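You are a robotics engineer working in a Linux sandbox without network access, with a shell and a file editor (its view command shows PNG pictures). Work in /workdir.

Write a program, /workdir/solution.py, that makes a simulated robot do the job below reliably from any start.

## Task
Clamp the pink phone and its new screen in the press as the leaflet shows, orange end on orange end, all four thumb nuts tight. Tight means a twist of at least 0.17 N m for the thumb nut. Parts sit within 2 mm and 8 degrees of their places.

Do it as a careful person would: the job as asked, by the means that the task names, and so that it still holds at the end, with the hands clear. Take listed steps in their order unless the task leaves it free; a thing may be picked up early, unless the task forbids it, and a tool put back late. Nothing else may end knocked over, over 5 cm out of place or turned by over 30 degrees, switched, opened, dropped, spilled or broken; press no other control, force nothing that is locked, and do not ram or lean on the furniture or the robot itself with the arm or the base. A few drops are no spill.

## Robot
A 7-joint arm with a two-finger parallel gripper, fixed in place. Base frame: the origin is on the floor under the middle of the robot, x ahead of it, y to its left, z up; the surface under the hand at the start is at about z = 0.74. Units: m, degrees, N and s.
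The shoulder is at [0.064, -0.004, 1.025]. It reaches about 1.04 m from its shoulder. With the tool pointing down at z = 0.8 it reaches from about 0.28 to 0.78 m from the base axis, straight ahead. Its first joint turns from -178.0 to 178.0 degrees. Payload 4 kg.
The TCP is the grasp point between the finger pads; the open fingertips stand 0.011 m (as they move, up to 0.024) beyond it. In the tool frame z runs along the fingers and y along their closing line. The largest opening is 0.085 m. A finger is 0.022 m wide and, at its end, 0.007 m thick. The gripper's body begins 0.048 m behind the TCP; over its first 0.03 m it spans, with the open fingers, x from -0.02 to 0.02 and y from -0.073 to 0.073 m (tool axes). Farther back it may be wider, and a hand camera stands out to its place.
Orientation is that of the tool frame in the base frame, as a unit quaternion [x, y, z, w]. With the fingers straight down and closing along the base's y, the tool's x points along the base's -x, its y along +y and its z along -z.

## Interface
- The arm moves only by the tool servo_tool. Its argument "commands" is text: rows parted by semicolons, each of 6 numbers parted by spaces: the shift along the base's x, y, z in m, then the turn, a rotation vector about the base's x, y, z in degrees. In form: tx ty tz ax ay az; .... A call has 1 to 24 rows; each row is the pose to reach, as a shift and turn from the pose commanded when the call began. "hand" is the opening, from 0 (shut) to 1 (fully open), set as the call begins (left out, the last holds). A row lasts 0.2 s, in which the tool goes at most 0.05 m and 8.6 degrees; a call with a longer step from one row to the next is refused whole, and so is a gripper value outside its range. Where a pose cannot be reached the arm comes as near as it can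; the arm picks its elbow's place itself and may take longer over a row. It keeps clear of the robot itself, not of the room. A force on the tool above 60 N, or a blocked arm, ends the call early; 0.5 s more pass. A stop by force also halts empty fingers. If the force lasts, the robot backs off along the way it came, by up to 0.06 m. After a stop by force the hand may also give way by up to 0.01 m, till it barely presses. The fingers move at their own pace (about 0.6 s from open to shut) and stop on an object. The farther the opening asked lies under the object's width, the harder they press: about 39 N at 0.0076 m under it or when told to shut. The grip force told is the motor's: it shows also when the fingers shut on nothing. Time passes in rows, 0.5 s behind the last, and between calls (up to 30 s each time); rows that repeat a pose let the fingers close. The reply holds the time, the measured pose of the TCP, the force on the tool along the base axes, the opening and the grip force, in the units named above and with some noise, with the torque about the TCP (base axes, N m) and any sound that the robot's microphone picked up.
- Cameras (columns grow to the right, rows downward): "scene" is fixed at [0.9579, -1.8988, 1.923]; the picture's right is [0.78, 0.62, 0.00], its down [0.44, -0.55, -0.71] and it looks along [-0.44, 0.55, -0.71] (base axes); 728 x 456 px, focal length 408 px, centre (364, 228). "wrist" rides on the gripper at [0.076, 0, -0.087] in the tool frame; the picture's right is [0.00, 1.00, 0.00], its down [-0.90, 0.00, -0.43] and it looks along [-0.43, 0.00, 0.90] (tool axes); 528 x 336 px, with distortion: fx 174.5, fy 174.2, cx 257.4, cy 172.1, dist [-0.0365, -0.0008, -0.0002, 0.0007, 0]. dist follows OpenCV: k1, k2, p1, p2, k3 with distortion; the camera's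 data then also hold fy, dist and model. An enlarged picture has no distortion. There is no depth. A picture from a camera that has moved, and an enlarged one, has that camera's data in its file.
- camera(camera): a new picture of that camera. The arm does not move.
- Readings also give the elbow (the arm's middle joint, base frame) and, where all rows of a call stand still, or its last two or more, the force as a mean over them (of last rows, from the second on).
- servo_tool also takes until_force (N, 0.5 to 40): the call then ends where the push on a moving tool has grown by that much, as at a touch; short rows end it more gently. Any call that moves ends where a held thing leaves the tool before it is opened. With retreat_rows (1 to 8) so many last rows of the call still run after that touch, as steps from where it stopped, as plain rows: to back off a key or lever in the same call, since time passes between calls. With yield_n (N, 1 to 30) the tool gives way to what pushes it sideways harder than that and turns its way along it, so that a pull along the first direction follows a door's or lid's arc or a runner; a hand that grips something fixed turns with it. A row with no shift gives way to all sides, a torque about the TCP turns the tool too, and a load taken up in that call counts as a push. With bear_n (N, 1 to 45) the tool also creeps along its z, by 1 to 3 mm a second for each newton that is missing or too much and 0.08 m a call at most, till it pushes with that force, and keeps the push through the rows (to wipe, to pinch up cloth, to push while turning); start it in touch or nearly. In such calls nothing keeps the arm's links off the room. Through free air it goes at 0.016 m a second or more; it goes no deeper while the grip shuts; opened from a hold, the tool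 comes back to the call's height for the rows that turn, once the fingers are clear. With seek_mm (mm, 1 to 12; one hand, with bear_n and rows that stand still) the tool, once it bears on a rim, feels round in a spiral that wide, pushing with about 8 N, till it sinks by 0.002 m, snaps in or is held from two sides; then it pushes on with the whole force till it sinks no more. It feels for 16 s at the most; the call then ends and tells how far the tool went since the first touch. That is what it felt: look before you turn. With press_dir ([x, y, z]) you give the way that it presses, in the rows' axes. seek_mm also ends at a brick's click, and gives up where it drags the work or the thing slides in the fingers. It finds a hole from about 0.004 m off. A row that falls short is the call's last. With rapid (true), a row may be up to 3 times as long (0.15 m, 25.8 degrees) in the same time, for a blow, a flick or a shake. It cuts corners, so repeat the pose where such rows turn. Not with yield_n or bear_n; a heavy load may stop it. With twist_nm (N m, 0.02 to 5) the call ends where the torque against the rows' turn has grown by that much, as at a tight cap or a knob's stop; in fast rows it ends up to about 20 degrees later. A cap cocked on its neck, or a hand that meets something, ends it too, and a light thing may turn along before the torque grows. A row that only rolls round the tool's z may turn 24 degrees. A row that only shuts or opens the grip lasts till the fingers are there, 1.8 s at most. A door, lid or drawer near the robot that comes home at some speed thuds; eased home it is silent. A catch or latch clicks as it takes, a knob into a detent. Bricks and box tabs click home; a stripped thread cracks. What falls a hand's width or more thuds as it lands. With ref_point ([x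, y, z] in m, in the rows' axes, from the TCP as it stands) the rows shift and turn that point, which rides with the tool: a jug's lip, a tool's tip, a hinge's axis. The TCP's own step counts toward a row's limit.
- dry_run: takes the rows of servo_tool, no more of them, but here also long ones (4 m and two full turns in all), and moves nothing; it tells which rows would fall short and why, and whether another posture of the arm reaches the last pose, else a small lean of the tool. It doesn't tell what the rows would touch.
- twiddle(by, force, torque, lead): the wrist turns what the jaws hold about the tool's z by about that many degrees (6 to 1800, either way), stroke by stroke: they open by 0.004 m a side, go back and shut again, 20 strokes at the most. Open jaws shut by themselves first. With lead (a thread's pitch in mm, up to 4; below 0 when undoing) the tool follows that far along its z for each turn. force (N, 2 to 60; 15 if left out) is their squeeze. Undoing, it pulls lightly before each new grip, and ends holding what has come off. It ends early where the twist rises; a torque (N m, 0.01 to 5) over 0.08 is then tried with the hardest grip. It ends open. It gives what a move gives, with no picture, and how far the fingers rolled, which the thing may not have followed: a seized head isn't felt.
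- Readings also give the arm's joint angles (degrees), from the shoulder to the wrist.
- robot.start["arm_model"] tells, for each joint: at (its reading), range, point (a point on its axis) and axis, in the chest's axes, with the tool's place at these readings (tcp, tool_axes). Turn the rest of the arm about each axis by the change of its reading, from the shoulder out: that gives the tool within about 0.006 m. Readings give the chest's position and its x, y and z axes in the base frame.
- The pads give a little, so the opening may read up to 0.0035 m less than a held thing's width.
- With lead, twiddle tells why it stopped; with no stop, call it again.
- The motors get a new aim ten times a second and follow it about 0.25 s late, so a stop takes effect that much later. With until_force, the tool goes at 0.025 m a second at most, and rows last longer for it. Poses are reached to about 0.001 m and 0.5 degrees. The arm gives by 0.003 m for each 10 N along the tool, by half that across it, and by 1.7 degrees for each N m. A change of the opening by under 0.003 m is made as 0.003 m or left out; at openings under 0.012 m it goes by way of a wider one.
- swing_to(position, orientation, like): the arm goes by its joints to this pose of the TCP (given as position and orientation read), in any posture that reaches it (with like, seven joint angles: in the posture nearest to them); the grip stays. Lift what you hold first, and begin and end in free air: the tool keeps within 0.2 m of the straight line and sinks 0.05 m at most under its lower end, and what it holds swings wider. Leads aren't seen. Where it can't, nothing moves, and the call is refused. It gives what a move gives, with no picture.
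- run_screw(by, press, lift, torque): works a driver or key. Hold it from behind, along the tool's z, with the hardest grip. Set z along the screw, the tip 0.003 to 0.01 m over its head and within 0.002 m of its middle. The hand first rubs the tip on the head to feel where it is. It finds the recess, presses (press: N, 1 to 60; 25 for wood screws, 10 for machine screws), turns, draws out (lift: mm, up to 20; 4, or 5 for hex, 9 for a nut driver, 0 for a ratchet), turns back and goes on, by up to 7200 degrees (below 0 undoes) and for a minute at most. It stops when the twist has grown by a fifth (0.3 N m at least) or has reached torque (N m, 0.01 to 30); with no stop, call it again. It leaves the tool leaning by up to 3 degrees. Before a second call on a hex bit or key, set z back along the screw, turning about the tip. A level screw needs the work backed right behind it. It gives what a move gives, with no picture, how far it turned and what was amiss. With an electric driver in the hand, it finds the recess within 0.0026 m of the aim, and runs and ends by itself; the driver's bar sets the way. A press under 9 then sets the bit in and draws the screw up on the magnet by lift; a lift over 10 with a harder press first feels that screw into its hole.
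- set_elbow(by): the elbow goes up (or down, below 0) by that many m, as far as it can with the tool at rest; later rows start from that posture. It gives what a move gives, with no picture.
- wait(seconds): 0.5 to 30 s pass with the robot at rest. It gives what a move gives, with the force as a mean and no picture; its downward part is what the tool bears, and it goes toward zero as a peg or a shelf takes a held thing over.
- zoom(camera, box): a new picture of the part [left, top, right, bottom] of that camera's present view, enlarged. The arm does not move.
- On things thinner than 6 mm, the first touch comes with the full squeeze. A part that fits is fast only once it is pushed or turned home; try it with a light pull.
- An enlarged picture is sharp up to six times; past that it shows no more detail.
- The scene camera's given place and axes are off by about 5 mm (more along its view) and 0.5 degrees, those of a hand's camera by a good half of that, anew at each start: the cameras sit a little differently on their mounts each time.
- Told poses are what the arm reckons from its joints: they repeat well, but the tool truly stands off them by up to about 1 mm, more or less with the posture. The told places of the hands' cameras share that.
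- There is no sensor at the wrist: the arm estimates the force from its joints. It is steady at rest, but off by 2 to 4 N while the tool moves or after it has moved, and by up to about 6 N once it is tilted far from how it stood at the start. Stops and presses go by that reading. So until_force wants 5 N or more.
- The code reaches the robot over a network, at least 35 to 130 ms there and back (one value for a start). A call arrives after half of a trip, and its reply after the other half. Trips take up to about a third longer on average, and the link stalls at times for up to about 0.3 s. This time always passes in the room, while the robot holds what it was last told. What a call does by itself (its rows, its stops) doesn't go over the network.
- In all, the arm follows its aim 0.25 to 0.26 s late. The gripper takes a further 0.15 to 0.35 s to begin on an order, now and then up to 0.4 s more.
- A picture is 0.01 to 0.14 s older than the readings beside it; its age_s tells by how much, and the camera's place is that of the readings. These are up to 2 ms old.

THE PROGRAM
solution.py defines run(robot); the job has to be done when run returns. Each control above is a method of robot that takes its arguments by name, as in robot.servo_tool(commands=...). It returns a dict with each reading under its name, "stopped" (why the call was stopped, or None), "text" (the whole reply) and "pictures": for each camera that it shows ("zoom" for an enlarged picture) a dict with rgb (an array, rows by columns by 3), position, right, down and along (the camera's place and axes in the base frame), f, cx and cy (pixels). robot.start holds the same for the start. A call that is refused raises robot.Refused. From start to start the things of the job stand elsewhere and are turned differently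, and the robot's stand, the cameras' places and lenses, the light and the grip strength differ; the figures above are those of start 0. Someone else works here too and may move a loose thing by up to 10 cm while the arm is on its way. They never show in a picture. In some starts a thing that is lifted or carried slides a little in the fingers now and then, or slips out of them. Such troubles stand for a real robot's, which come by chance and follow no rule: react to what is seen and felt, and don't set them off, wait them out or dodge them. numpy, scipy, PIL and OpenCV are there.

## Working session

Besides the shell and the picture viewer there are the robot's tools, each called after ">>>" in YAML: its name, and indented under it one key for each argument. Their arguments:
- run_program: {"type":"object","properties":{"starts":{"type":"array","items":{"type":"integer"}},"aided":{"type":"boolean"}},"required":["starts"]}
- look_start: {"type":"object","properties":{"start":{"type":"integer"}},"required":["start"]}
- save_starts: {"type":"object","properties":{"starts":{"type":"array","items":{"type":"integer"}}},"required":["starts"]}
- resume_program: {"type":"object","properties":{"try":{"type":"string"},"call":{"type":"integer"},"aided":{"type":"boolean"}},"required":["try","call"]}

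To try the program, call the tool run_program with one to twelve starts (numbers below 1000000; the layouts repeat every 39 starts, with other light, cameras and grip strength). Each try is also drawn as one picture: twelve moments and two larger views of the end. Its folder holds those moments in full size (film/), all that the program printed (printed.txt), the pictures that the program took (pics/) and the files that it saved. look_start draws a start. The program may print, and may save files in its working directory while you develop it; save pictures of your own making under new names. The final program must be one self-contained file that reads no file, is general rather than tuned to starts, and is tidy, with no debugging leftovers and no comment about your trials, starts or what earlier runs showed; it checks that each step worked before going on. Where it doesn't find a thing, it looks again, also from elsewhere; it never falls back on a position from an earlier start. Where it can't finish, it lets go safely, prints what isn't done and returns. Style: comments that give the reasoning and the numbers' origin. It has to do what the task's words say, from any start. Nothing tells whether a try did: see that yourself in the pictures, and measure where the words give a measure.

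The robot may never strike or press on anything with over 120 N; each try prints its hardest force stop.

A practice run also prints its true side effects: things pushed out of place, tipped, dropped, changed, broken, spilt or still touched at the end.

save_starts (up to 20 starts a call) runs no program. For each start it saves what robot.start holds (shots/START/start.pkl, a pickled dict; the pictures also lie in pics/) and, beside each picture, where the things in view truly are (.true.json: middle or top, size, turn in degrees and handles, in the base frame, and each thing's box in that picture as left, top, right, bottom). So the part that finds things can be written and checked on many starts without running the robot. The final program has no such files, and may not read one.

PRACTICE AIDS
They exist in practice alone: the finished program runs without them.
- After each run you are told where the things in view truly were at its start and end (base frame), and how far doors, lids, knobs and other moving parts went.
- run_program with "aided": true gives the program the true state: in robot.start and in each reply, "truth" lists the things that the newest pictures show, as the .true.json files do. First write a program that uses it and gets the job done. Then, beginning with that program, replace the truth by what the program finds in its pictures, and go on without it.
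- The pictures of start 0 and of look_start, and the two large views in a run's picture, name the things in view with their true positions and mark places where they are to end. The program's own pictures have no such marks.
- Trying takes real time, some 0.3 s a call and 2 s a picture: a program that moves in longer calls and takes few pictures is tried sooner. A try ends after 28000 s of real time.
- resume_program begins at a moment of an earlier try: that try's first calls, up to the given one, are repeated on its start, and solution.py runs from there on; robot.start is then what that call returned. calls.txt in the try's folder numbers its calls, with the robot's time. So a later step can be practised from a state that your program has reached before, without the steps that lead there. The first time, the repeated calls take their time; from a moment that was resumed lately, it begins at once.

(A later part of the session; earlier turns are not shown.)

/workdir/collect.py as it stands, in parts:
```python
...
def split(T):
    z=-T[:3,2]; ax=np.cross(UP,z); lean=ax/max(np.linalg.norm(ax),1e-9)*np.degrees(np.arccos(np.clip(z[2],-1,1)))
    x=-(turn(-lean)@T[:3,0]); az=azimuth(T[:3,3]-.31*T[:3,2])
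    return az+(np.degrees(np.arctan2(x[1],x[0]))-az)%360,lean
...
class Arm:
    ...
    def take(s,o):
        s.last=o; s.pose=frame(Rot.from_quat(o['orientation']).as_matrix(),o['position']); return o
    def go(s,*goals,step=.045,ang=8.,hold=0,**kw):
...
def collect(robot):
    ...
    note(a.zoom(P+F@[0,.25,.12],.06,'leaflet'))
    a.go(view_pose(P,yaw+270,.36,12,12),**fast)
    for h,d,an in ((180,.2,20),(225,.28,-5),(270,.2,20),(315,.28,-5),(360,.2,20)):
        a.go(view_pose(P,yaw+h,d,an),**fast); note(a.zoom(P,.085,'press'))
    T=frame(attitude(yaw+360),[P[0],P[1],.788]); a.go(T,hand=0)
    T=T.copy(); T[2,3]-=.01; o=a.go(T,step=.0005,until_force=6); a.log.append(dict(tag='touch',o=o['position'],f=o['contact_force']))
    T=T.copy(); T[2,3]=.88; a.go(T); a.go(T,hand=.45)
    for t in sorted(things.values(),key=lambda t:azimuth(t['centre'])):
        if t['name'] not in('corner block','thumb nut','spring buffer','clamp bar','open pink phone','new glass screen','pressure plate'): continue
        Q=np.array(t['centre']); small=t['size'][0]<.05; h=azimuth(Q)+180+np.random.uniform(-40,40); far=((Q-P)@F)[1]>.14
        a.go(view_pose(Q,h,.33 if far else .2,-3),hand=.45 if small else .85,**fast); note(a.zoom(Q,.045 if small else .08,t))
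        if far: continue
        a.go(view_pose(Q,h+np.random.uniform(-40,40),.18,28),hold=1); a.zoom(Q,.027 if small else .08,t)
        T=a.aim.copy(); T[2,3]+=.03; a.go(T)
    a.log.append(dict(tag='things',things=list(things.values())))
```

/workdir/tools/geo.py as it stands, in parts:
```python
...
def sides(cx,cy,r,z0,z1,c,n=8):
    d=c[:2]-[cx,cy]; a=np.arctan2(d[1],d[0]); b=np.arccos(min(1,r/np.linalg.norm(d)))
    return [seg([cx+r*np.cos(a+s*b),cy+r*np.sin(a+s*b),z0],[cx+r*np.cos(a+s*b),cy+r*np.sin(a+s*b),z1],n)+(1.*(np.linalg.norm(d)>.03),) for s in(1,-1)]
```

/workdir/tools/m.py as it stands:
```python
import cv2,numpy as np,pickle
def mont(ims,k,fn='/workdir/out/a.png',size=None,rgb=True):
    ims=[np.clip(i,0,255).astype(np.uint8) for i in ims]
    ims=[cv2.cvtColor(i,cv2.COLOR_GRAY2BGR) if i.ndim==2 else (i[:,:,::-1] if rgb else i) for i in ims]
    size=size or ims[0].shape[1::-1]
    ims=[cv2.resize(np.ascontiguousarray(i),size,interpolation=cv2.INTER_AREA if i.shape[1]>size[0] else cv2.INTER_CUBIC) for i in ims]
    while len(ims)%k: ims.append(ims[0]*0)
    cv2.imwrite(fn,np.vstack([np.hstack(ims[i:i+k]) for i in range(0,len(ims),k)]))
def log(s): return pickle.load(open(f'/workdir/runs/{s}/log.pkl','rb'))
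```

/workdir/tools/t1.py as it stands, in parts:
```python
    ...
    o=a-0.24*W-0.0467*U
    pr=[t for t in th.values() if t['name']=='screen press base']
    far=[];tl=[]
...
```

View /workdir/out/a.png

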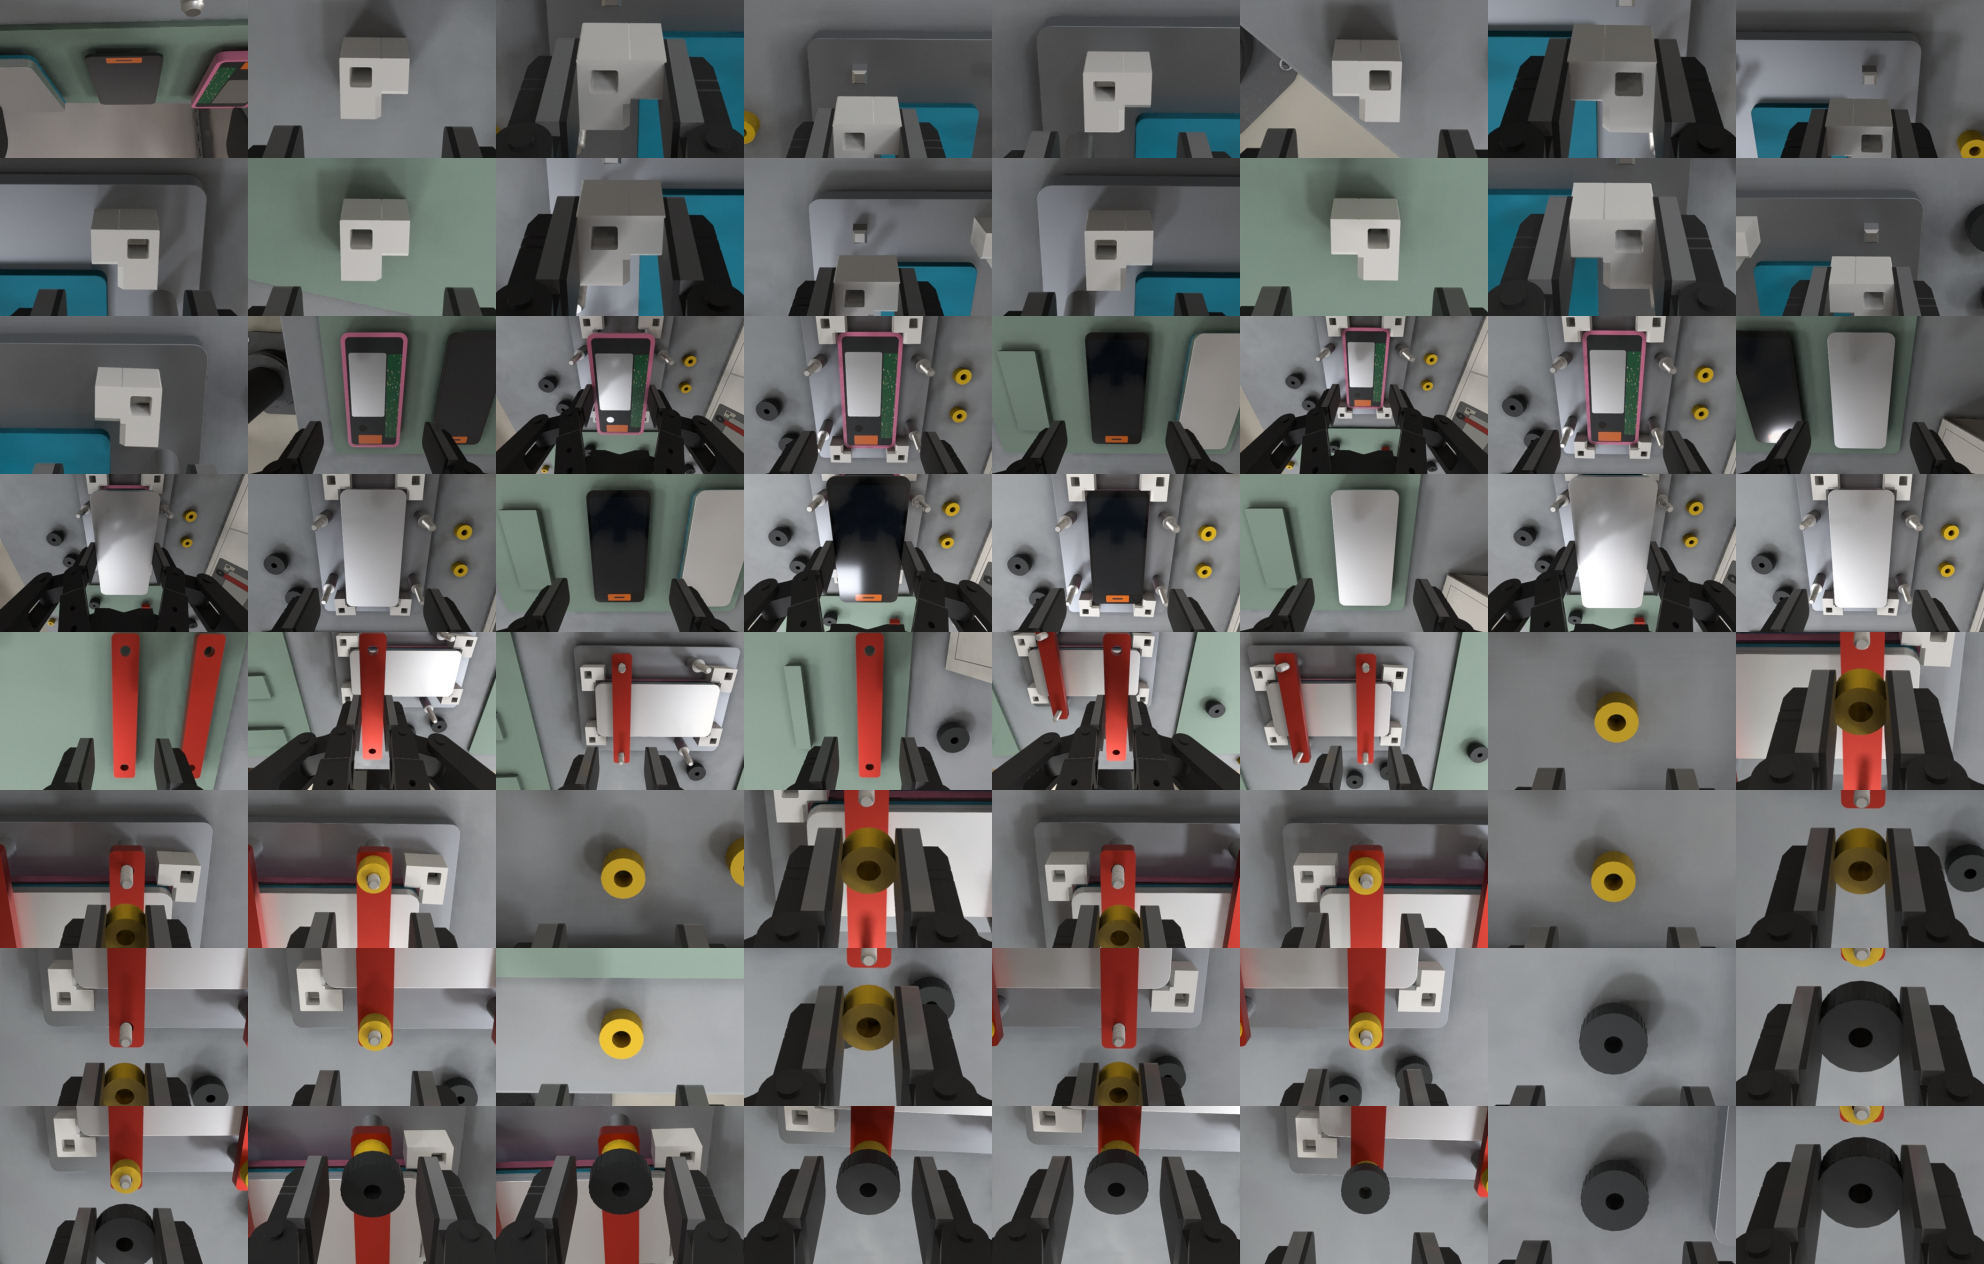

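```bash
mkdir -p /workdir/src; cd /workdir; cat > src/a_geometry.py <<'E'
import cv2
import numpy as np
from scipy.spatial.transform import Rotation

X, Y, Z = np.eye(3)


# ---------------------------------------------------------------- poses

def frame(rotation=np.eye(3), place=(0, 0, 0)):
    pose = np.eye(4)
    pose[:3, :3], pose[:3, 3] = rotation, place
    return pose


def turn(vector):
    return Rotation.from_rotvec(vector, degrees=True).as_matrix()


def rotvec(rotation):
    return Rotation.from_matrix(rotation).as_rotvec(degrees=True)


def flat(x=0., y=0., z=0., yaw=0.):
    return frame(turn(yaw * Z), (x, y, z))


def shifted(pose, by):
    return frame(pose[:3, :3], pose[:3, 3] + by)


def inverse(pose):
    return frame(pose[:3, :3].T, -pose[:3, :3].T @ pose[:3, 3])


def carry(pose, points):
    return np.asarray(points, float) @ pose[:3, :3].T + pose[:3, 3]


def norm(vectors):
    return np.linalg.norm(vectors, axis=-1)


def unit(vectors):
    return vectors / np.maximum(norm(vectors), 1e-9)[..., None]


def arc(cosine):
    return np.degrees(np.arccos(np.clip(cosine, -1, 1)))


def bearing(vector):
    return np.degrees(np.arctan2(vector[..., 1], vector[..., 0]))


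def grid(xs, ys=(0,), zs=(0,)):
    return np.stack(np.meshgrid(xs, ys, zs, indexing='ij'), -1).reshape(-1, 3).astype(float)


def span(half, step):
    """Evenly spaced values over -half..half, with 0 among them."""
    return np.arange(-round(half / step), round(half / step) + 1) * step


# ---------------------------------------------------------------- shapes

def outline(hx, hy, radius=0., at=(0, 0)):
    """Anticlockwise rounded rectangle; a circle where the radius equals both half sizes."""
    points = []
    for quarter, corner in enumerate(((1, 1), (-1, 1), (-1, -1), (1, -1))):
        angle = np.radians(90 * quarter + np.linspace(0, 90, 9))
        points.append(np.multiply(corner, (hx - radius, hy - radius))
                      + radius * np.c_[np.cos(angle), np.sin(angle)])
    points = np.vstack(points)
    return points[norm(points - np.roll(points, 1, 0)) > 1e-6] + at


def circle(radius, at=(0, 0)):
    return outline(radius, radius, radius, at)


def loft(step, *levels):
    """Samples along the edges of a body drawn through (outline, z) levels.

    A row holds a point, the edge's direction, the normals of the two faces that meet
    there and the length it stands for. A clockwise outline makes a hole.
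    """
    rings = np.array([np.c_[line, np.full(len(line), z)] for line, z in levels])
    along, rise = np.roll(rings, -1, 1) - rings, np.diff(rings, axis=0)
    walls = unit(np.cross(along[:-1], rise))
    cap = np.broadcast_to(Z, (1,) + rings.shape[1:])
    edges = np.concatenate([
        np.concatenate([rings, along, np.concatenate([-cap, walls]), np.concatenate([walls, cap])], 2),
        np.concatenate([rings[:-1], rise, walls, np.roll(walls, 1, 1)], 2)]).reshape(-1, 12)
    rows = []
    for edge in edges:
        length = norm(edge[3:6])
        count = int(np.ceil(length / step))
        rows += [np.r_[edge[:3] + edge[3:6] * (k + .5) / count, edge[3:6] / length, edge[6:], length / count]
                 for k in range(count)]
    return np.array(rows)


class Shape:
    """A body as rounded boxes (x, y, z, half sizes, corner radius) and as the edges it shows."""

    def __init__(self, boxes, edges=()):
        self.boxes = np.array(boxes, float)
        self.radius = (norm(self.boxes[:, :3]) + norm(self.boxes[:, 3:6])).max()
        if len(edges):
            self.edges = np.vstack(edges)
            self.sharp = (self.edges[:, 6:9] * self.edges[:, 9:12]).sum(1) < .85

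    def distance(self, points):
        """Signed distance of points from the body, below 0 inside."""
        least = np.inf
        for box in self.boxes:
            beyond = np.abs(points - box[:3]) - box[3:6]
            x, y = beyond[..., 0] + box[6], beyond[..., 1] + box[6]
            side = np.hypot(np.maximum(x, 0), np.maximum(y, 0)) + np.minimum(np.maximum(x, y), 0) - box[6]
            z = beyond[..., 2]
            least = np.minimum(least, np.hypot(np.maximum(side, 0), np.maximum(z, 0))
                               + np.minimum(np.maximum(side, z), 0))
        return least

    def skin(self, step):
        """Points over the body's surface, about `step` apart."""
        points = []
        for box in self.boxes:
            cube = grid(*(np.linspace(-1, 1, 1 + int(np.ceil(2 * half / step))) for half in box[3:6]))
            cube = cube[np.abs(cube).max(1) == 1] * box[3:6]
            over = np.maximum(np.abs(cube[:, :2]) - box[3:5] + box[6], 0)
            cube[:, :2] -= np.sign(cube[:, :2]) * unit(over) * np.maximum(norm(over) - box[6], 0)[:, None]
            points.append(cube + box[:3])
        return np.vstack(points)

    def seen_from(self, eye):
        """Points, directions and weights of the edges that show from `eye`.

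        A fold between two faces in view counts half: both may be lit alike.
        """
        ray = unit(eye - self.edges[:, :3])
        first, second = ((self.edges[:, k:k + 3] * ray).sum(1) > 0 for k in (6, 9))
        weight = self.edges[:, 12] * ((first != second) + .5 * (first & second & self.sharp))
        edges, ray, weight = self.edges[weight > 0], ray[weight > 0], weight[weight > 0]
        steps = np.arange(1.5, min(self.radius, 50) + 2, 3)[:, None, None]
        clear = self.distance(edges[:, :3] + steps * ray).min(0) > -.3
        return edges[clear, :3], edges[clear, 3:6], weight[clear]


def prism(hx, hy, radius, height, holes=(), step=2.):
    line, z = outline(hx, hy, radius), height / 2
    return Shape([(0, 0, 0, hx, hy, z, radius)],
                 [loft(step, (shape, -z), (shape, z)) for shape in [line] + [hole[::-1] for hole in holes]])
E
cat > src/b_kit.py <<'E'


# ---------------------------------------------------------------- the kit
# Sizes were measured by fitting these shapes to pictures of the kit from many sides.
# A part's origin is its middle. The press's is the middle of its base's top face, with x
# along it to the robot's right and y away from the robot.

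CORNERS = ((1, 1), (-1, 1), (-1, -1), (1, -1))
BASE_HEIGHT, PAD_HEIGHT, STUD_TIP = 14., 5., 49.4
STUDS = [np.multiply(corner, (36., 47.)) for corner in CORNERS]
PEGS = [np.multiply(corner, (69.4, 36.4)) for corner in CORNERS]
BOARD_HEIGHT, RISER_HEIGHT = 5., 12.  # green boards, and the strips on them that hold up the long parts


def press_shape():
    boxes = [(0, 0, -7, 86, 62, 7, 6.7), (0, 0, 2.5, 51, 25, 2.5, 4.5)]
    base, pad = outline(86, 62, 6.7), outline(51, 25, 4.5)
    edges = [loft(4, (base, -BASE_HEIGHT), (base, 0)), loft(4, (pad, 0), (pad, PAD_HEIGHT))]
    edges[0] = edges[0][edges[0][:, 2] == 0]  # the foot is lost in the base's own shadow
    for stud, peg in zip(STUDS, PEGS):
        boxes += [(*stud, 12.35, 6, 6, 12.35, 6), (*stud, 24.5, 3, 3, 24.5, 3), (*peg, 4.2, 3.4, 3.4, 4.2, 0)]
        edges += [loft(4, (circle(6, stud), 0), (circle(6, stud), 24.7)),
                  loft(4, (circle(3, stud), 24.7), (circle(3, stud), 48.4), (circle(2, stud), STUD_TIP)),
                  loft(3, (outline(3.4, 3.4, at=peg), 0), (outline(3.4, 3.4, at=peg), 8.6),
                       (outline(2.4, 2.4, at=peg), 9.6))]
    return Shape(boxes, edges)


def block_shape():
    def ell(notch):
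        return np.array([(11.5, 11.5), (-11.5, 11.5), (-11.5, notch), (notch, notch), (notch, -11.5), (11.5, -11.5)])

    hole = outline(3.7, 3.7, at=(4.5, 4.5))[::-1]
    return Shape([(5.5, 0, 0, 6, 11.5, 9.5, 0), (0, 5.5, 0, 11.5, 6, 9.5, 0)],
                 [loft(2, (ell(-2.5), -9.5), (ell(-2.5), 7.5), (ell(-.5), 9.5)), loft(1.5, (hole, -9.5), (hole, 9.5))])


def leaflet_shape():
    """A wedge-shaped stand, in the frame of its sloping face: y up the slope from the foot."""
    face = outline(210, 164, at=(0, 164))
    edges = loft(8, (face, -2), (face, 0))
    return Shape([(0, 164, -85, 210, 164, 85, 0)], [edges[(edges[:, 2] == 0) & (edges[:, 1] < 170)]])


PRESS, LEAFLET = press_shape(), leaflet_shape()
LEAFLET_SLOPE = 54.  # its face rises 265 mm over 193 mm


class Kind:
    """One sort of part.

    paint: (colour, points) pairs by which it is told from other things.
    bite: how far above its underside the fingertips should end.
    spin: the turn about its z after which it counts as the same (0: any).
    """

    def __init__(self, name, shape, size, paint, bite, spin):
        self.name, self.shape, self.paint, self.bite, self.spin = name, shape, paint, bite, spin
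        self.size = np.array(size, float)
        self.long = size[0] > 50
        self.skin = shape.skin(6)


def on_circle(radius, z):
    return np.c_[circle(radius), np.full(32, z)]


def slab(height):
    return prism(62, 29, 7, height, step=4)


BLOCK = Kind('corner block', block_shape(), (23, 23, 19),
             [('white', np.vstack([grid((-9, -6, -3), (2, 6, 9.5), [9.5]), grid((2, 6, 9.5), (-9, -6, -3), [9.5])]))],
             bite=4, spin=360)
PHONE = Kind('phone', slab(7), (124, 58, 7),
             [('pink', grid(span(50, 10), (-27.2, 27.2), [3.5])), ('orange', grid((47, 53), span(9, 3), [3.5]))],
             bite=-1, spin=360)
SCREEN = Kind('screen', slab(2.6), (124, 58, 2.6),
              [('black', grid(np.arange(-56, 44, 8), span(24, 8), [1.3])),
               ('orange', grid((51.5, 57.5), span(9, 3), [1.3]))],
              bite=-3, spin=360)
PLATE = Kind('pressure plate', slab(10), (124, 58, 10),
             [('bare', grid(span(54, 6), span(22, 5.5), [5])), ('bare', grid((-53, -50, 50, 53), span(9, 3), [5]))],
             bite=1, spin=180)
BAR = Kind('clamp bar', prism(58, 9, 2, 8, [circle(3.4, (x, 0)) for x in (-47, 47)], 3), (116, 18, 8),
           [('red', grid(span(40, 5), (-5, 0, 5), [4]))], bite=0, spin=180)
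BUFFER = Kind('buffer', prism(8, 8, 8, 10, [circle(3.4)]), (16, 16, 10), [('yellow', on_circle(5.7, 5))], bite=2, spin=0)
NUT = Kind('thumb nut', prism(12, 12, 12, 14, [circle(3)]), (24, 24, 14), [('black', on_circle(7.5, 7))], bite=2.5, spin=0)


# ---------------------------------------------------------------- the hand

def fingertip(opening):
    """How far the tips stand beyond the TCP: 11 mm when open, 24 mm shut, on links 57.5 mm long."""
    return np.sqrt(57.5 ** 2 - (opening / 2 - 5.5) ** 2) - 33


def finger_shape(opening):
    """Pads (22 mm wide, 7 mm thick), the thicker links behind them and the knuckles."""
    tip, gap = fingertip(opening), opening / 2
    return Shape([box for side in (1, -1) for box in (
        (0, side * (gap + 3.75), tip - 19, 11, 3.75, 19, 0),
        (0, side * (gap + 10), tip - 28, 8, 4, 19, 0),
        (0, side * (gap + 15), tip - 47, 14, 12, 13, 0),
        (0, side * (gap / 2 + 19), (tip - 128) / 2, 20, gap / 2 + 12, (tip + 28) / 2, 0))])


# The gripper's body, the wrist behind it and the camera on its bracket, taken generously.
HAND_BODY = Shape([(0, 0, -63, 20, 40, 15, 0), (0, 0, -200, 48, 48, 122, 48), (70, 0, -105, 28, 35, 24, 0)]).skin(20)
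E
cat > src/c_vision.py <<'E'


# ---------------------------------------------------------------- seeing

class Lens:
    """What is learnt about the wrist camera: the error of its told pose, and its colour cast."""

    def __init__(self):
        self.error, self.white = np.eye(4), np.ones(3, np.float32)


class View:
    """One enlarged, undistorted picture with the tool's pose at that moment."""

    def __init__(self, picture, tool, opening, lens):
        axes = Rotation.from_matrix(np.c_[picture['right'], picture['down'], picture['along']]).as_matrix()
        self.told, self.tool, self.lens = frame(axes, np.multiply(picture['position'], 1000)), tool, lens
        self.focal, self.centre = picture['f'], np.array([picture['cx'], picture['cy']]) - .5
        self.rgb = cv2.GaussianBlur(np.asarray(picture['rgb'], np.float32), (0, 0), .9)
        # The colour gradient's tensor, of the square root so that edges in the dark count too.
        # Most of a picture is plain, so its median is the grain, which serves as the unit.
        root = np.sqrt(self.rgb + 10)
        gx, gy = (cv2.Sobel(root, cv2.CV_32F, k, 1 - k) for k in (1, 0))
        tensor = np.dstack([(gx * gx).sum(2), (gx * gy).sum(2), (gy * gy).sum(2)])
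        self.tensor = tensor / max(float(np.median(tensor[..., 0] + tensor[..., 2])), .02)
        self.free = np.zeros(self.rgb.shape[:2], np.uint8)
        self.free[3:-3, 3:-3] = 1
        for box in finger_shape(opening).boxes:
            corners = carry(tool, box[:3] + grid(*[(-1, 1)] * 3) * (box[3:6] + .5))
            cv2.fillConvexPoly(self.free, cv2.convexHull(self.project(corners).astype(np.int32)), 0)

    @property
    def camera(self):
        return self.told @ self.lens.error

    def project(self, points):
        local = carry(inverse(self.camera), points)
        return local[..., :2] / np.maximum(local[..., 2:], 5) * self.focal + self.centre

    def scale(self, points):
        """Pixels per mm at these points."""
        return self.focal / np.maximum(carry(inverse(self.camera), points)[..., 2], 5)

    def read(self, image, points):
        """Values of an image of this view where the points appear; 0 outside it."""
        pixels = self.project(points).astype(np.float32)
        pixels = pixels.reshape(-1, *pixels.shape[-2:])
        values = cv2.remap(image, pixels, None, cv2.INTER_NEAREST)
        return values.reshape(np.shape(points)[:-1] + image.shape[2:])

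    def shows(self, points):
        return self.read(self.free, points) > 0

    def colour(self, name):
        """Mask of one of the kit's colours, by ratios of the channels, which light does not change."""
        r, g, b = cv2.split(self.rgb / self.lens.white + 4)
        value, low = np.maximum(np.maximum(r, g), b), np.minimum(np.minimum(r, g), b)
        usual = np.median(value[self.free > 0])
        green = (g > 1.07 * r) & (g > 1.05 * b)
        masks = {
            'teal': lambda: (r < .55 * np.minimum(g, b)) & (b > 30),
            'yellow': lambda: (b < .55 * g) & (r > .98 * g) & (r < 1.5 * g),
            'orange': lambda: (r > 1.45 * g) & (g > 1.25 * b),
            'red': lambda: (r > 1.9 * g) & (r > 1.9 * b),
            'pink': lambda: (r > 1.2 * g) & (b > 1.05 * g),
            'green': lambda: green,
            'black': lambda: (value < .68 * usual) & (value - low < .25 * value + 5),
            'white': lambda: (low > .75 * value) & ~green & (value > .75 * usual),
            'bare': lambda: (low > .75 * value) & ~green & (value > .55 * usual) & (self.busy() < 4),
        }
        return masks[name]().astype(np.uint8)

    def busy(self):
        """Edge strength in any direction."""
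        return np.sqrt(self.tensor[..., 0] + self.tensor[..., 2])

    def edge_maps(self, tolerance):
        """For 8 directions, how plainly an edge of that direction runs within `tolerance` pixels (0..1)."""
        size = 2 * int(tolerance * .5) + 1
        maps = []
        for angle in np.arange(8) * np.pi / 8:
            strength = clarity(across(self.tensor, np.cos(angle), np.sin(angle))).astype(np.float32)
            strength = cv2.GaussianBlur(cv2.dilate(strength, np.ones((size, size))), (0, 0), tolerance * .5)
            maps.append(np.where(self.free, strength, np.float32(.35)))
        return np.array(maps)

    def edges(self, shape, pose, others=()):
        """The shape's edges in this view, less those behind other things."""
        eye = self.camera[:3, 3]
        points, directions, weights = shape.seen_from(carry(inverse(pose), eye))
        world = carry(pose, points)
        keep = self.shows(world)
        rays = world + np.arange(0, 100, 3)[:, None, None] * unit(eye - world)
        for other, where in others:
            keep &= other.distance(carry(inverse(where), rays)).min(0) > .8
        return points[keep], directions[keep], weights[keep]

    def normals(self, points, directions):
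        tangents = unit(self.project(points + .1 * directions) - self.project(points))
        return np.c_[tangents[:, 1], -tangents[:, 0]]

    def nearest_edges(self, points, normals, reach):
        """How far along each normal the picture's edge lies (pixels), and how plain it is (0..1)."""
        steps = span(reach + 1, .5)
        pixels = self.project(points)[:, None] + steps[:, None] * normals[:, None]
        tensor = cv2.remap(self.tensor, pixels.astype(np.float32), None, cv2.INTER_CUBIC)
        strength = across(tensor, normals[:, :1], normals[:, 1:])
        before, here, after = strength[:, :-2], strength[:, 1:-1], strength[:, 2:]
        merit = ((here >= before) & (here > after)) * np.sqrt(here) * np.exp(-(steps[1:-1] / reach) ** 2)
        best = np.arange(len(points)), merit.argmax(1)
        before, here, after = before[best], here[best], after[best]
        fraction = np.clip((before - after) / np.minimum(before - 2 * here + after, -1e-6), -1, 1) / 2
        return steps[1:-1][best[1]] + .5 * fraction, clarity(here) * (merit[best] > 0)


def across(tensor, nx, ny):
    """Gradient across an edge of normal (nx, ny), less that along it."""
    across2 = tensor[..., 0] * nx * nx + 2 * tensor[..., 1] * nx * ny + tensor[..., 2] * ny * ny
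    return np.sqrt(np.maximum(3 * across2 - 2 * (tensor[..., 0] + tensor[..., 2]), 0))


def clarity(strength):
    """0 for grain (under 1.5 times its median), rising towards 1 for a plain edge."""
    excess = np.maximum(strength - 1.5, 0)
    return excess / (excess + 2)


def search(view, shape, poses, shifts, tolerance, keep=5, others=()):
    """Tries every pose at every shift against the picture's edges; returns the best few poses.

    An edge that is found adds to the score and one that is missing takes from it, so a pose that
    explains more of the picture beats one that shows little. `tolerance` is in mm.
    """
    camera = view.camera
    maps = view.edge_maps(max(1.2, tolerance * view.scale(poses[0][:3, 3])))
    height, width = maps.shape[1:]
    moves = (shifts @ camera[:3, :3]).astype(np.float32)
    results = []
    for pose in poses:
        if others:
            points, directions, weights = view.edges(shape, pose, others)
        else:
            points, directions, weights = shape.seen_from(carry(inverse(pose), camera[:3, 3]))
        if len(points) < 8:
            continue
        # 70 points spread evenly by weight stand for them all.
        pick = np.searchsorted(np.cumsum(weights), (np.arange(70) + .5) / 70 * weights.sum())
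        points = carry(pose, points[pick])
        layer = np.round(bearing(view.normals(points, directions[pick] @ pose[:3, :3].T)) / 22.5).astype(int) % 8
        local = carry(inverse(camera), points).astype(np.float32)
        zoom = np.float32(view.focal) / np.maximum(local[:, 2] + moves[:, 2:], 5)
        u, v = (np.clip((local[:, k] + moves[:, k:k + 1]) * zoom + np.float32(view.centre[k] + .5), 0, limit - 1)
                .astype(np.int32) for k, limit in enumerate((width, height)))
        score = (maps[layer, v, u].mean(1) - .35) * weights.sum()
        for _ in range(min(keep, 1 + len(shifts) // 600)):
            best = score.argmax()
            results.append((score[best], shifted(pose, shifts[best])))
            score[norm(shifts - shifts[best]) < 8 * tolerance] = -np.inf
    chosen = []
    probe = shape.radius * np.eye(3)
    for _, pose in sorted(results, key=lambda result: -result[0]):
        if all(norm(carry(pose, probe) - carry(other, probe)).max() > 4 * tolerance for other in chosen):
            chosen.append(pose)
            if len(chosen) == keep:
                break
    return chosen


class Fit:
    """A fitted pose; support is the share of the expected edges found there, score their net length."""

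    def __init__(self, pose, support=0., score=-np.inf):
        self.pose, self.support, self.score = pose, support, score


def fit(views, shape, pose, doubt, reaches=(2, 1.2, .7, .5), others=(), axes=np.eye(3), calibrate=False):
    """Moves the shape till its edges lie on those of the pictures (robust Gauss-Newton).

    doubt: how far the first pose may be off along and about `axes` (3 mm, 3 degrees).
    reaches: how far from each edge the picture is searched in each round (mm).
    calibrate: the error of the camera's told pose is solved for too.
    """
    lens = views[0].lens
    # The hand camera's told pose is good to about 3 mm and 0.3 degrees.
    stiffness = 1 / np.r_[doubt, [3, 3, 3, .4, .4, .4]] ** 2
    unknowns = 12 if calibrate else 6
    moved, shown = np.zeros(12), None
    for reach in reaches:
        if shown is None or not others:
            shown = [view.edges(shape, pose, others) for view in views]
        rows = []
        for view, (points, directions, weights) in zip(views, shown):
            if len(points) < 4:
                continue
            camera, points = view.camera, carry(pose, points)
            normals = view.normals(points, directions @ pose[:3, :3].T)
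            scale = view.scale(points)
            pixels = max(2., reach * np.median(scale))
            offset, plain = view.nearest_edges(points, normals, pixels)
            local = carry(inverse(camera), points)
            pull = np.c_[normals, -(normals * local[:, :2]).sum(1) / local[:, 2]] * scale[:, None]
            world = pull @ camera[:3, :3].T
            rows.append(np.c_[world @ axes, np.radians(np.cross(points - pose[:3, 3], world)) @ axes,
                              -pull, -np.radians(np.cross(local, pull)),
                              offset, plain, weights, np.full(len(points), pixels)])
        if not rows:
            return Fit(pose)
        rows = np.vstack(rows)
        slopes, (offset, plain, weights, pixels) = rows[:, :unknowns], rows[:, 12:].T
        step, trust = np.zeros(12), plain * weights / weights.mean()
        for softness in (1, .5, .3, .3):
            # Neighbouring samples share their errors, so each counts as good to a pixel only.
            weight = trust / (1 + ((offset - slopes @ step[:unknowns]) / (softness * pixels)) ** 2) ** 2
            step[:unknowns] = np.linalg.solve(slopes.T @ (slopes * weight[:, None]) + np.diag(stiffness[:unknowns]),
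                                              slopes.T @ (weight * offset) - (stiffness * moved)[:unknowns])
        moved += step
        pose = frame(turn(axes @ step[3:6]) @ pose[:3, :3], pose[:3, 3] + axes @ step[:3])
        if calibrate:
            lens.error = lens.error @ frame(turn(step[9:]), step[6:9])
    found = np.minimum(1, 1.5 * plain) * np.exp(-((offset - slopes @ step[:unknowns]) / (.6 * pixels)) ** 2)
    return Fit(pose, found @ weights / weights.sum(), (found - .45) @ weights / len(views))
E
cat > tools/dev.py <<'E'
import sys,glob,pickle,time
sys.path.insert(0,'/workdir/tools')
from m import *
for f in sorted(glob.glob('/workdir/src/[a-y]_*.py')): exec(compile(open(f).read(),f,'exec'),globals())
np.set_printoptions(precision=2,suppress=True,linewidth=200)
STARTS=['011_start%d'%s for s in (8,2,6,9,10,14,16,18,26,28,33,36)]
def V(l,lens):
    T=l['pose'].copy() if 'pose' in l else frame(Rotation.from_quat(l['q']).as_matrix(),l['p'])
    T[:3,3]*=1000
    v=View(l['pic'],T,l['w']*1000,lens); v.raw=l['pic']['rgb']; return v
def draw(v,items,sc=1,mask=True):
    im=cv2.resize(getattr(v,'raw',v.rgb).astype(np.uint8),None,fx=sc,fy=sc,interpolation=cv2.INTER_CUBIC).copy()
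    if mask:
        cs=cv2.findContours(cv2.resize(v.free,im.shape[1::-1],interpolation=cv2.INTER_NEAREST),cv2.RETR_LIST,cv2.CHAIN_APPROX_NONE)[0]
        cv2.drawContours(im,cs,-1,(0,255,255),1)
    for it in items:
        P=carry(it[1],v.edges(it[0],it[1],it[2] if len(it)>2 else ())[0])
        for u in v.project(P):
            cv2.circle(im,tuple((((u+.5)*sc-.5)*16).astype(int).tolist()),14,(255,0,255),-1,cv2.LINE_AA,4)
    return im
def label(im,t,y=18):
    cv2.putText(im,t,(4,y),0,.55,(0,0,0),3,cv2.LINE_AA); cv2.putText(im,t,(4,y),0,.55,(255,255,0),1,cv2.LINE_AA); return im
E
cat > tools/t_cal.py <<'E'
from dev import *
import collect_pad
out={};ims=[]
for s in STARTS:
    L=log(s); lens=Lens(); P,yaw=collect_pad.pad(L[0]['pic'])
    touch=[l['o'][2] for l in L if l['tag']=='touch'][0]*1000
    vs=[V(l,lens) for l in L if l['tag']=='press']
    t=time.time()
    pose=flat(P[0]*1000,P[1]*1000,754,yaw)
    pose=search(vs[2],PRESS,[pose@flat(yaw=a) for a in span(4,2)],grid(span(12,2),span(12,2)),2)[0]
    f=fit(vs,PRESS,pose,(10,10,.1,.3,.3,3),(6,5,4,3,2,1.5,1,1,.7,.7),calibrate=True)
    tr=[t for t in L[-1]['things'] if 'press base' in t['name']][0]
    print(s,round(time.time()-t,1),round(f.support,2),f.pose[:3,3]-np.array(tr['centre'])*1000+[0,0,18],rotvec(f.pose[:3,:3]),lens.error[:3,3],rotvec(lens.error[:3,:3]),round(touch-fingertip(0)-5,2))
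    print('    ',np.array([(inverse(f.pose)@fit([v],PRESS,f.pose,(2,2,.1,.05,.05,1),(1.5,1,.7)).pose)[:2,3] for v in vs]).ravel())
    out[s]=(lens.error,f.pose)
    if len(ims)<6: ims+=[draw(vs[k],[(PRESS,f.pose)],1.5) for k in(0,1)]
pickle.dump(out,open('/workdir/out/cal.pkl','wb'))
mont(ims,2)
E
sed '/^def run/,$d' collect.py > tools/collect_pad.py; cd tools; python3 t_cal.py
```

```text
011_start8 1.2 0.63 [ 1.59 -0.52  0.  ] [ -0.02   0.   -44.96] [-2.04  3.02  2.67] [ 0.16 -0.27 -0.03] 753.76
     [-0.04  0.    0.19 -0.09 -0.21  0.27 -0.7  -0.35  0.18  0.21]
011_start2 1.2 0.75 [ 0.71 -0.09  0.  ] [  0.09   0.04 -45.04] [-0.23  0.63  1.46] [-0.21  0.08 -0.  ] 753.66
     [ 0.04  0.03 -0.   -0.06  0.03 -0.   -0.12  0.02  0.11  0.01]
011_start6 0.8 0.71 [-1.78 -0.13 -0.  ] [ -0.13  -0.04 -44.62] [ 1.09  1.82 -2.53] [-0.06  0.21  0.09] 753.76
     [ 0.03  0.02  0.29 -0.08 -0.19  0.07 -0.25 -0.21  0.19  0.34]
011_start9 0.7 0.74 [-0.93  0.18 -0.  ] [ -0.06   0.09 -44.93] [-2.42  0.6  -1.58] [-0.11  0.18 -0.37] 753.26
     [-0.05  0.05  0.18 -0.08 -0.1   0.04 -0.45 -0.36  0.14  0.09]
011_start10 0.7 0.7 [-0.98 -0.22  0.01] [  0.11   0.06 -90.  ] [-1.14  1.55  5.45] [-0.17  0.04  0.09] 753.46
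     [-0.12 -0.17  0.09 -0.   -0.41  0.2  -0.   -0.03  0.33  0.05]Traceback (most recent call last):
  File "/workdir/tools/t_cal.py", line 12, in <module>
    tr=[t for t in L[-1]['things'] if 'press base' in t['name']][0]
       ~~~~~~~~~~~~~~~~~~~~~~~~~~~~~~~~~~~~~~~~~~~~~~~~~~~~~~~~~^^^
IndexError: list index out of range
```

View /workdir/out/a.png

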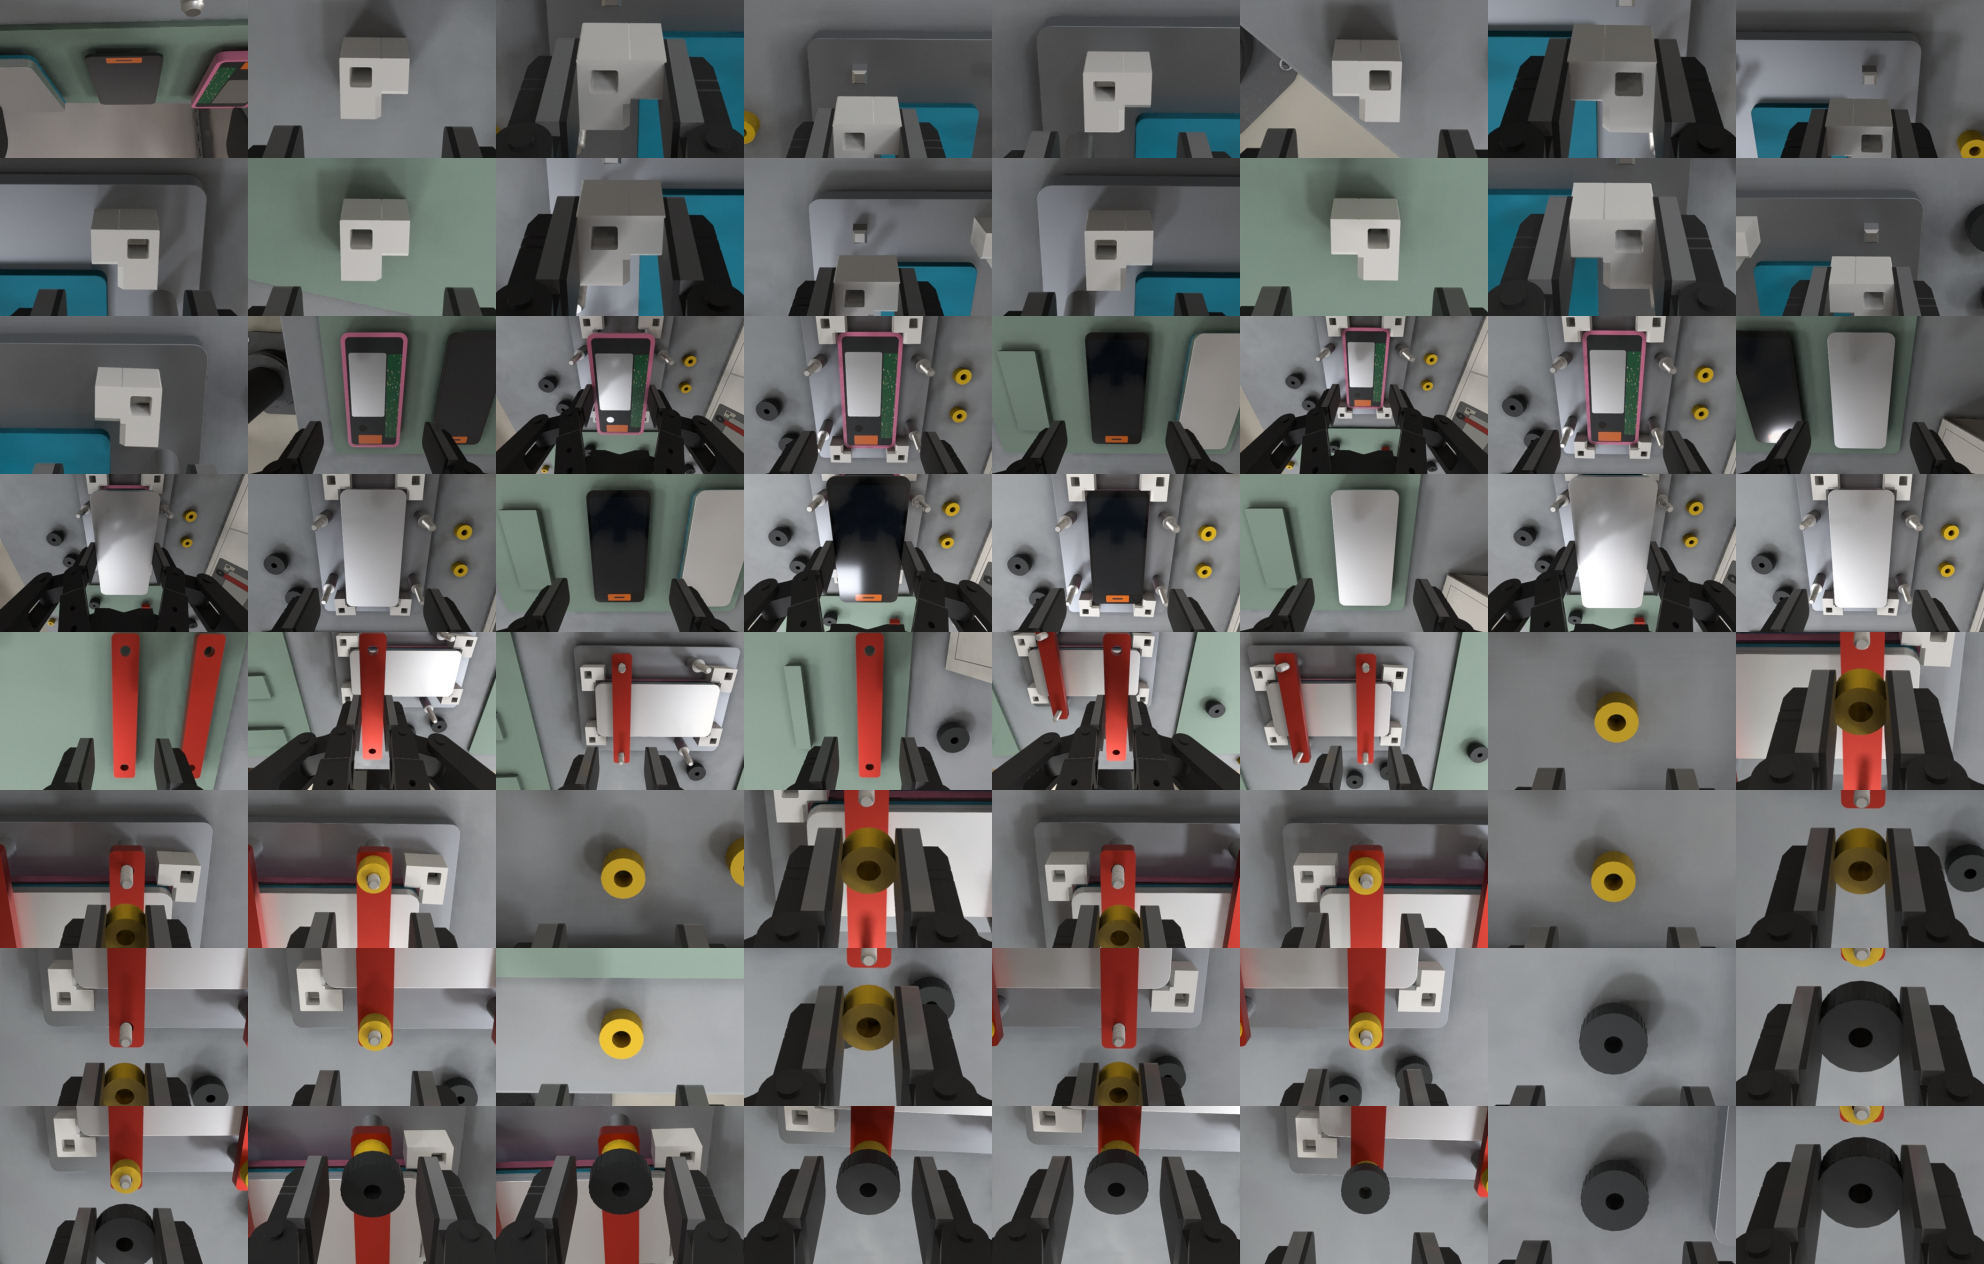

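```bash
cd /workdir/tools; sed -i "s/tr=\[t for t in L\[-1\]\['things'\] if 'press base' in t\['name'\]\]\[0\]/tr=([t for t in L[-1]['things'] if 'press base' in t['name']]+[dict(centre=[0,0,0])])[0]/; s/if len(ims)<6/if len(ims)<4/" t_cal.py; python3 t_cal.py | tail -14
```

```text
011_start14 0.9 0.74 [470.47 357.68 772.  ] [  0.14   0.03 -44.84] [-1.14  2.23 -7.13] [ 0.09 -0.08 -0.2 ] 753.36
     [ 0.05 -0.26 -0.11 -0.01 -0.2   0.15  0.09  0.04  0.45 -0.04]
011_start16 0.9 0.76 [470.73 357.76 772.  ] [  0.05   0.05 -45.07] [-1.46  3.68 -0.8 ] [-0.06  0.15 -0.04] 753.96
     [-0.01  0.04  0.01 -0.09  0.05  0.03 -0.21  0.02  0.15 -0.01]
011_start18 0.9 0.8 [ 0.65  0.62 -0.  ] [  0.02   0.05 -44.85] [-0.81  1.59  0.74] [-0.09  0.04 -0.14] 753.46
     [ 0.16 -0.03 -0.05 -0.04 -0.03  0.01 -0.08  0.06  0.2  -0.01]
011_start26 0.9 0.79 [506.44 392.98 772.  ] [  0.11   0.04 -44.96] [-0.43  2.56 -0.81] [ 0.24 -0.11  0.08] 753.86
     [-0.05  0.02  0.05 -0.03  0.    0.07 -0.04 -0.1  -0.    0.02]
011_start28 0.9 0.78 [471.29 357.56 772.01] [  0.05  -0.01 -44.83] [-0.66 -1.49  5.2 ] [-0.09  0.15  0.01] 753.76
     [-0.03 -0.01  0.03 -0.05 -0.02  0.06 -0.05 -0.07  0.09  0.02]
011_start33 0.7 0.74 [-0.79 -0.19 -0.  ] [ -0.05   0.1  -45.02] [-0.28  2.47 -0.42] [-0.08 -0.11 -0.02] 753.56
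     [ 0.19  0.05  0.01 -0.09 -0.03  0.01 -0.21 -0.04  0.08  0.09]
011_start36 0.7 0.64 [434.95 321.17 772.01] [ -0.03   0.07 -45.  ] [-3.93 -0.82  3.6 ] [-0.07 -0.17 -0.33] 753.96
     [ 0.12 -0.23 -0.11  0.05 -0.12  0.03  0.    0.12  0.69 -0.22]
```

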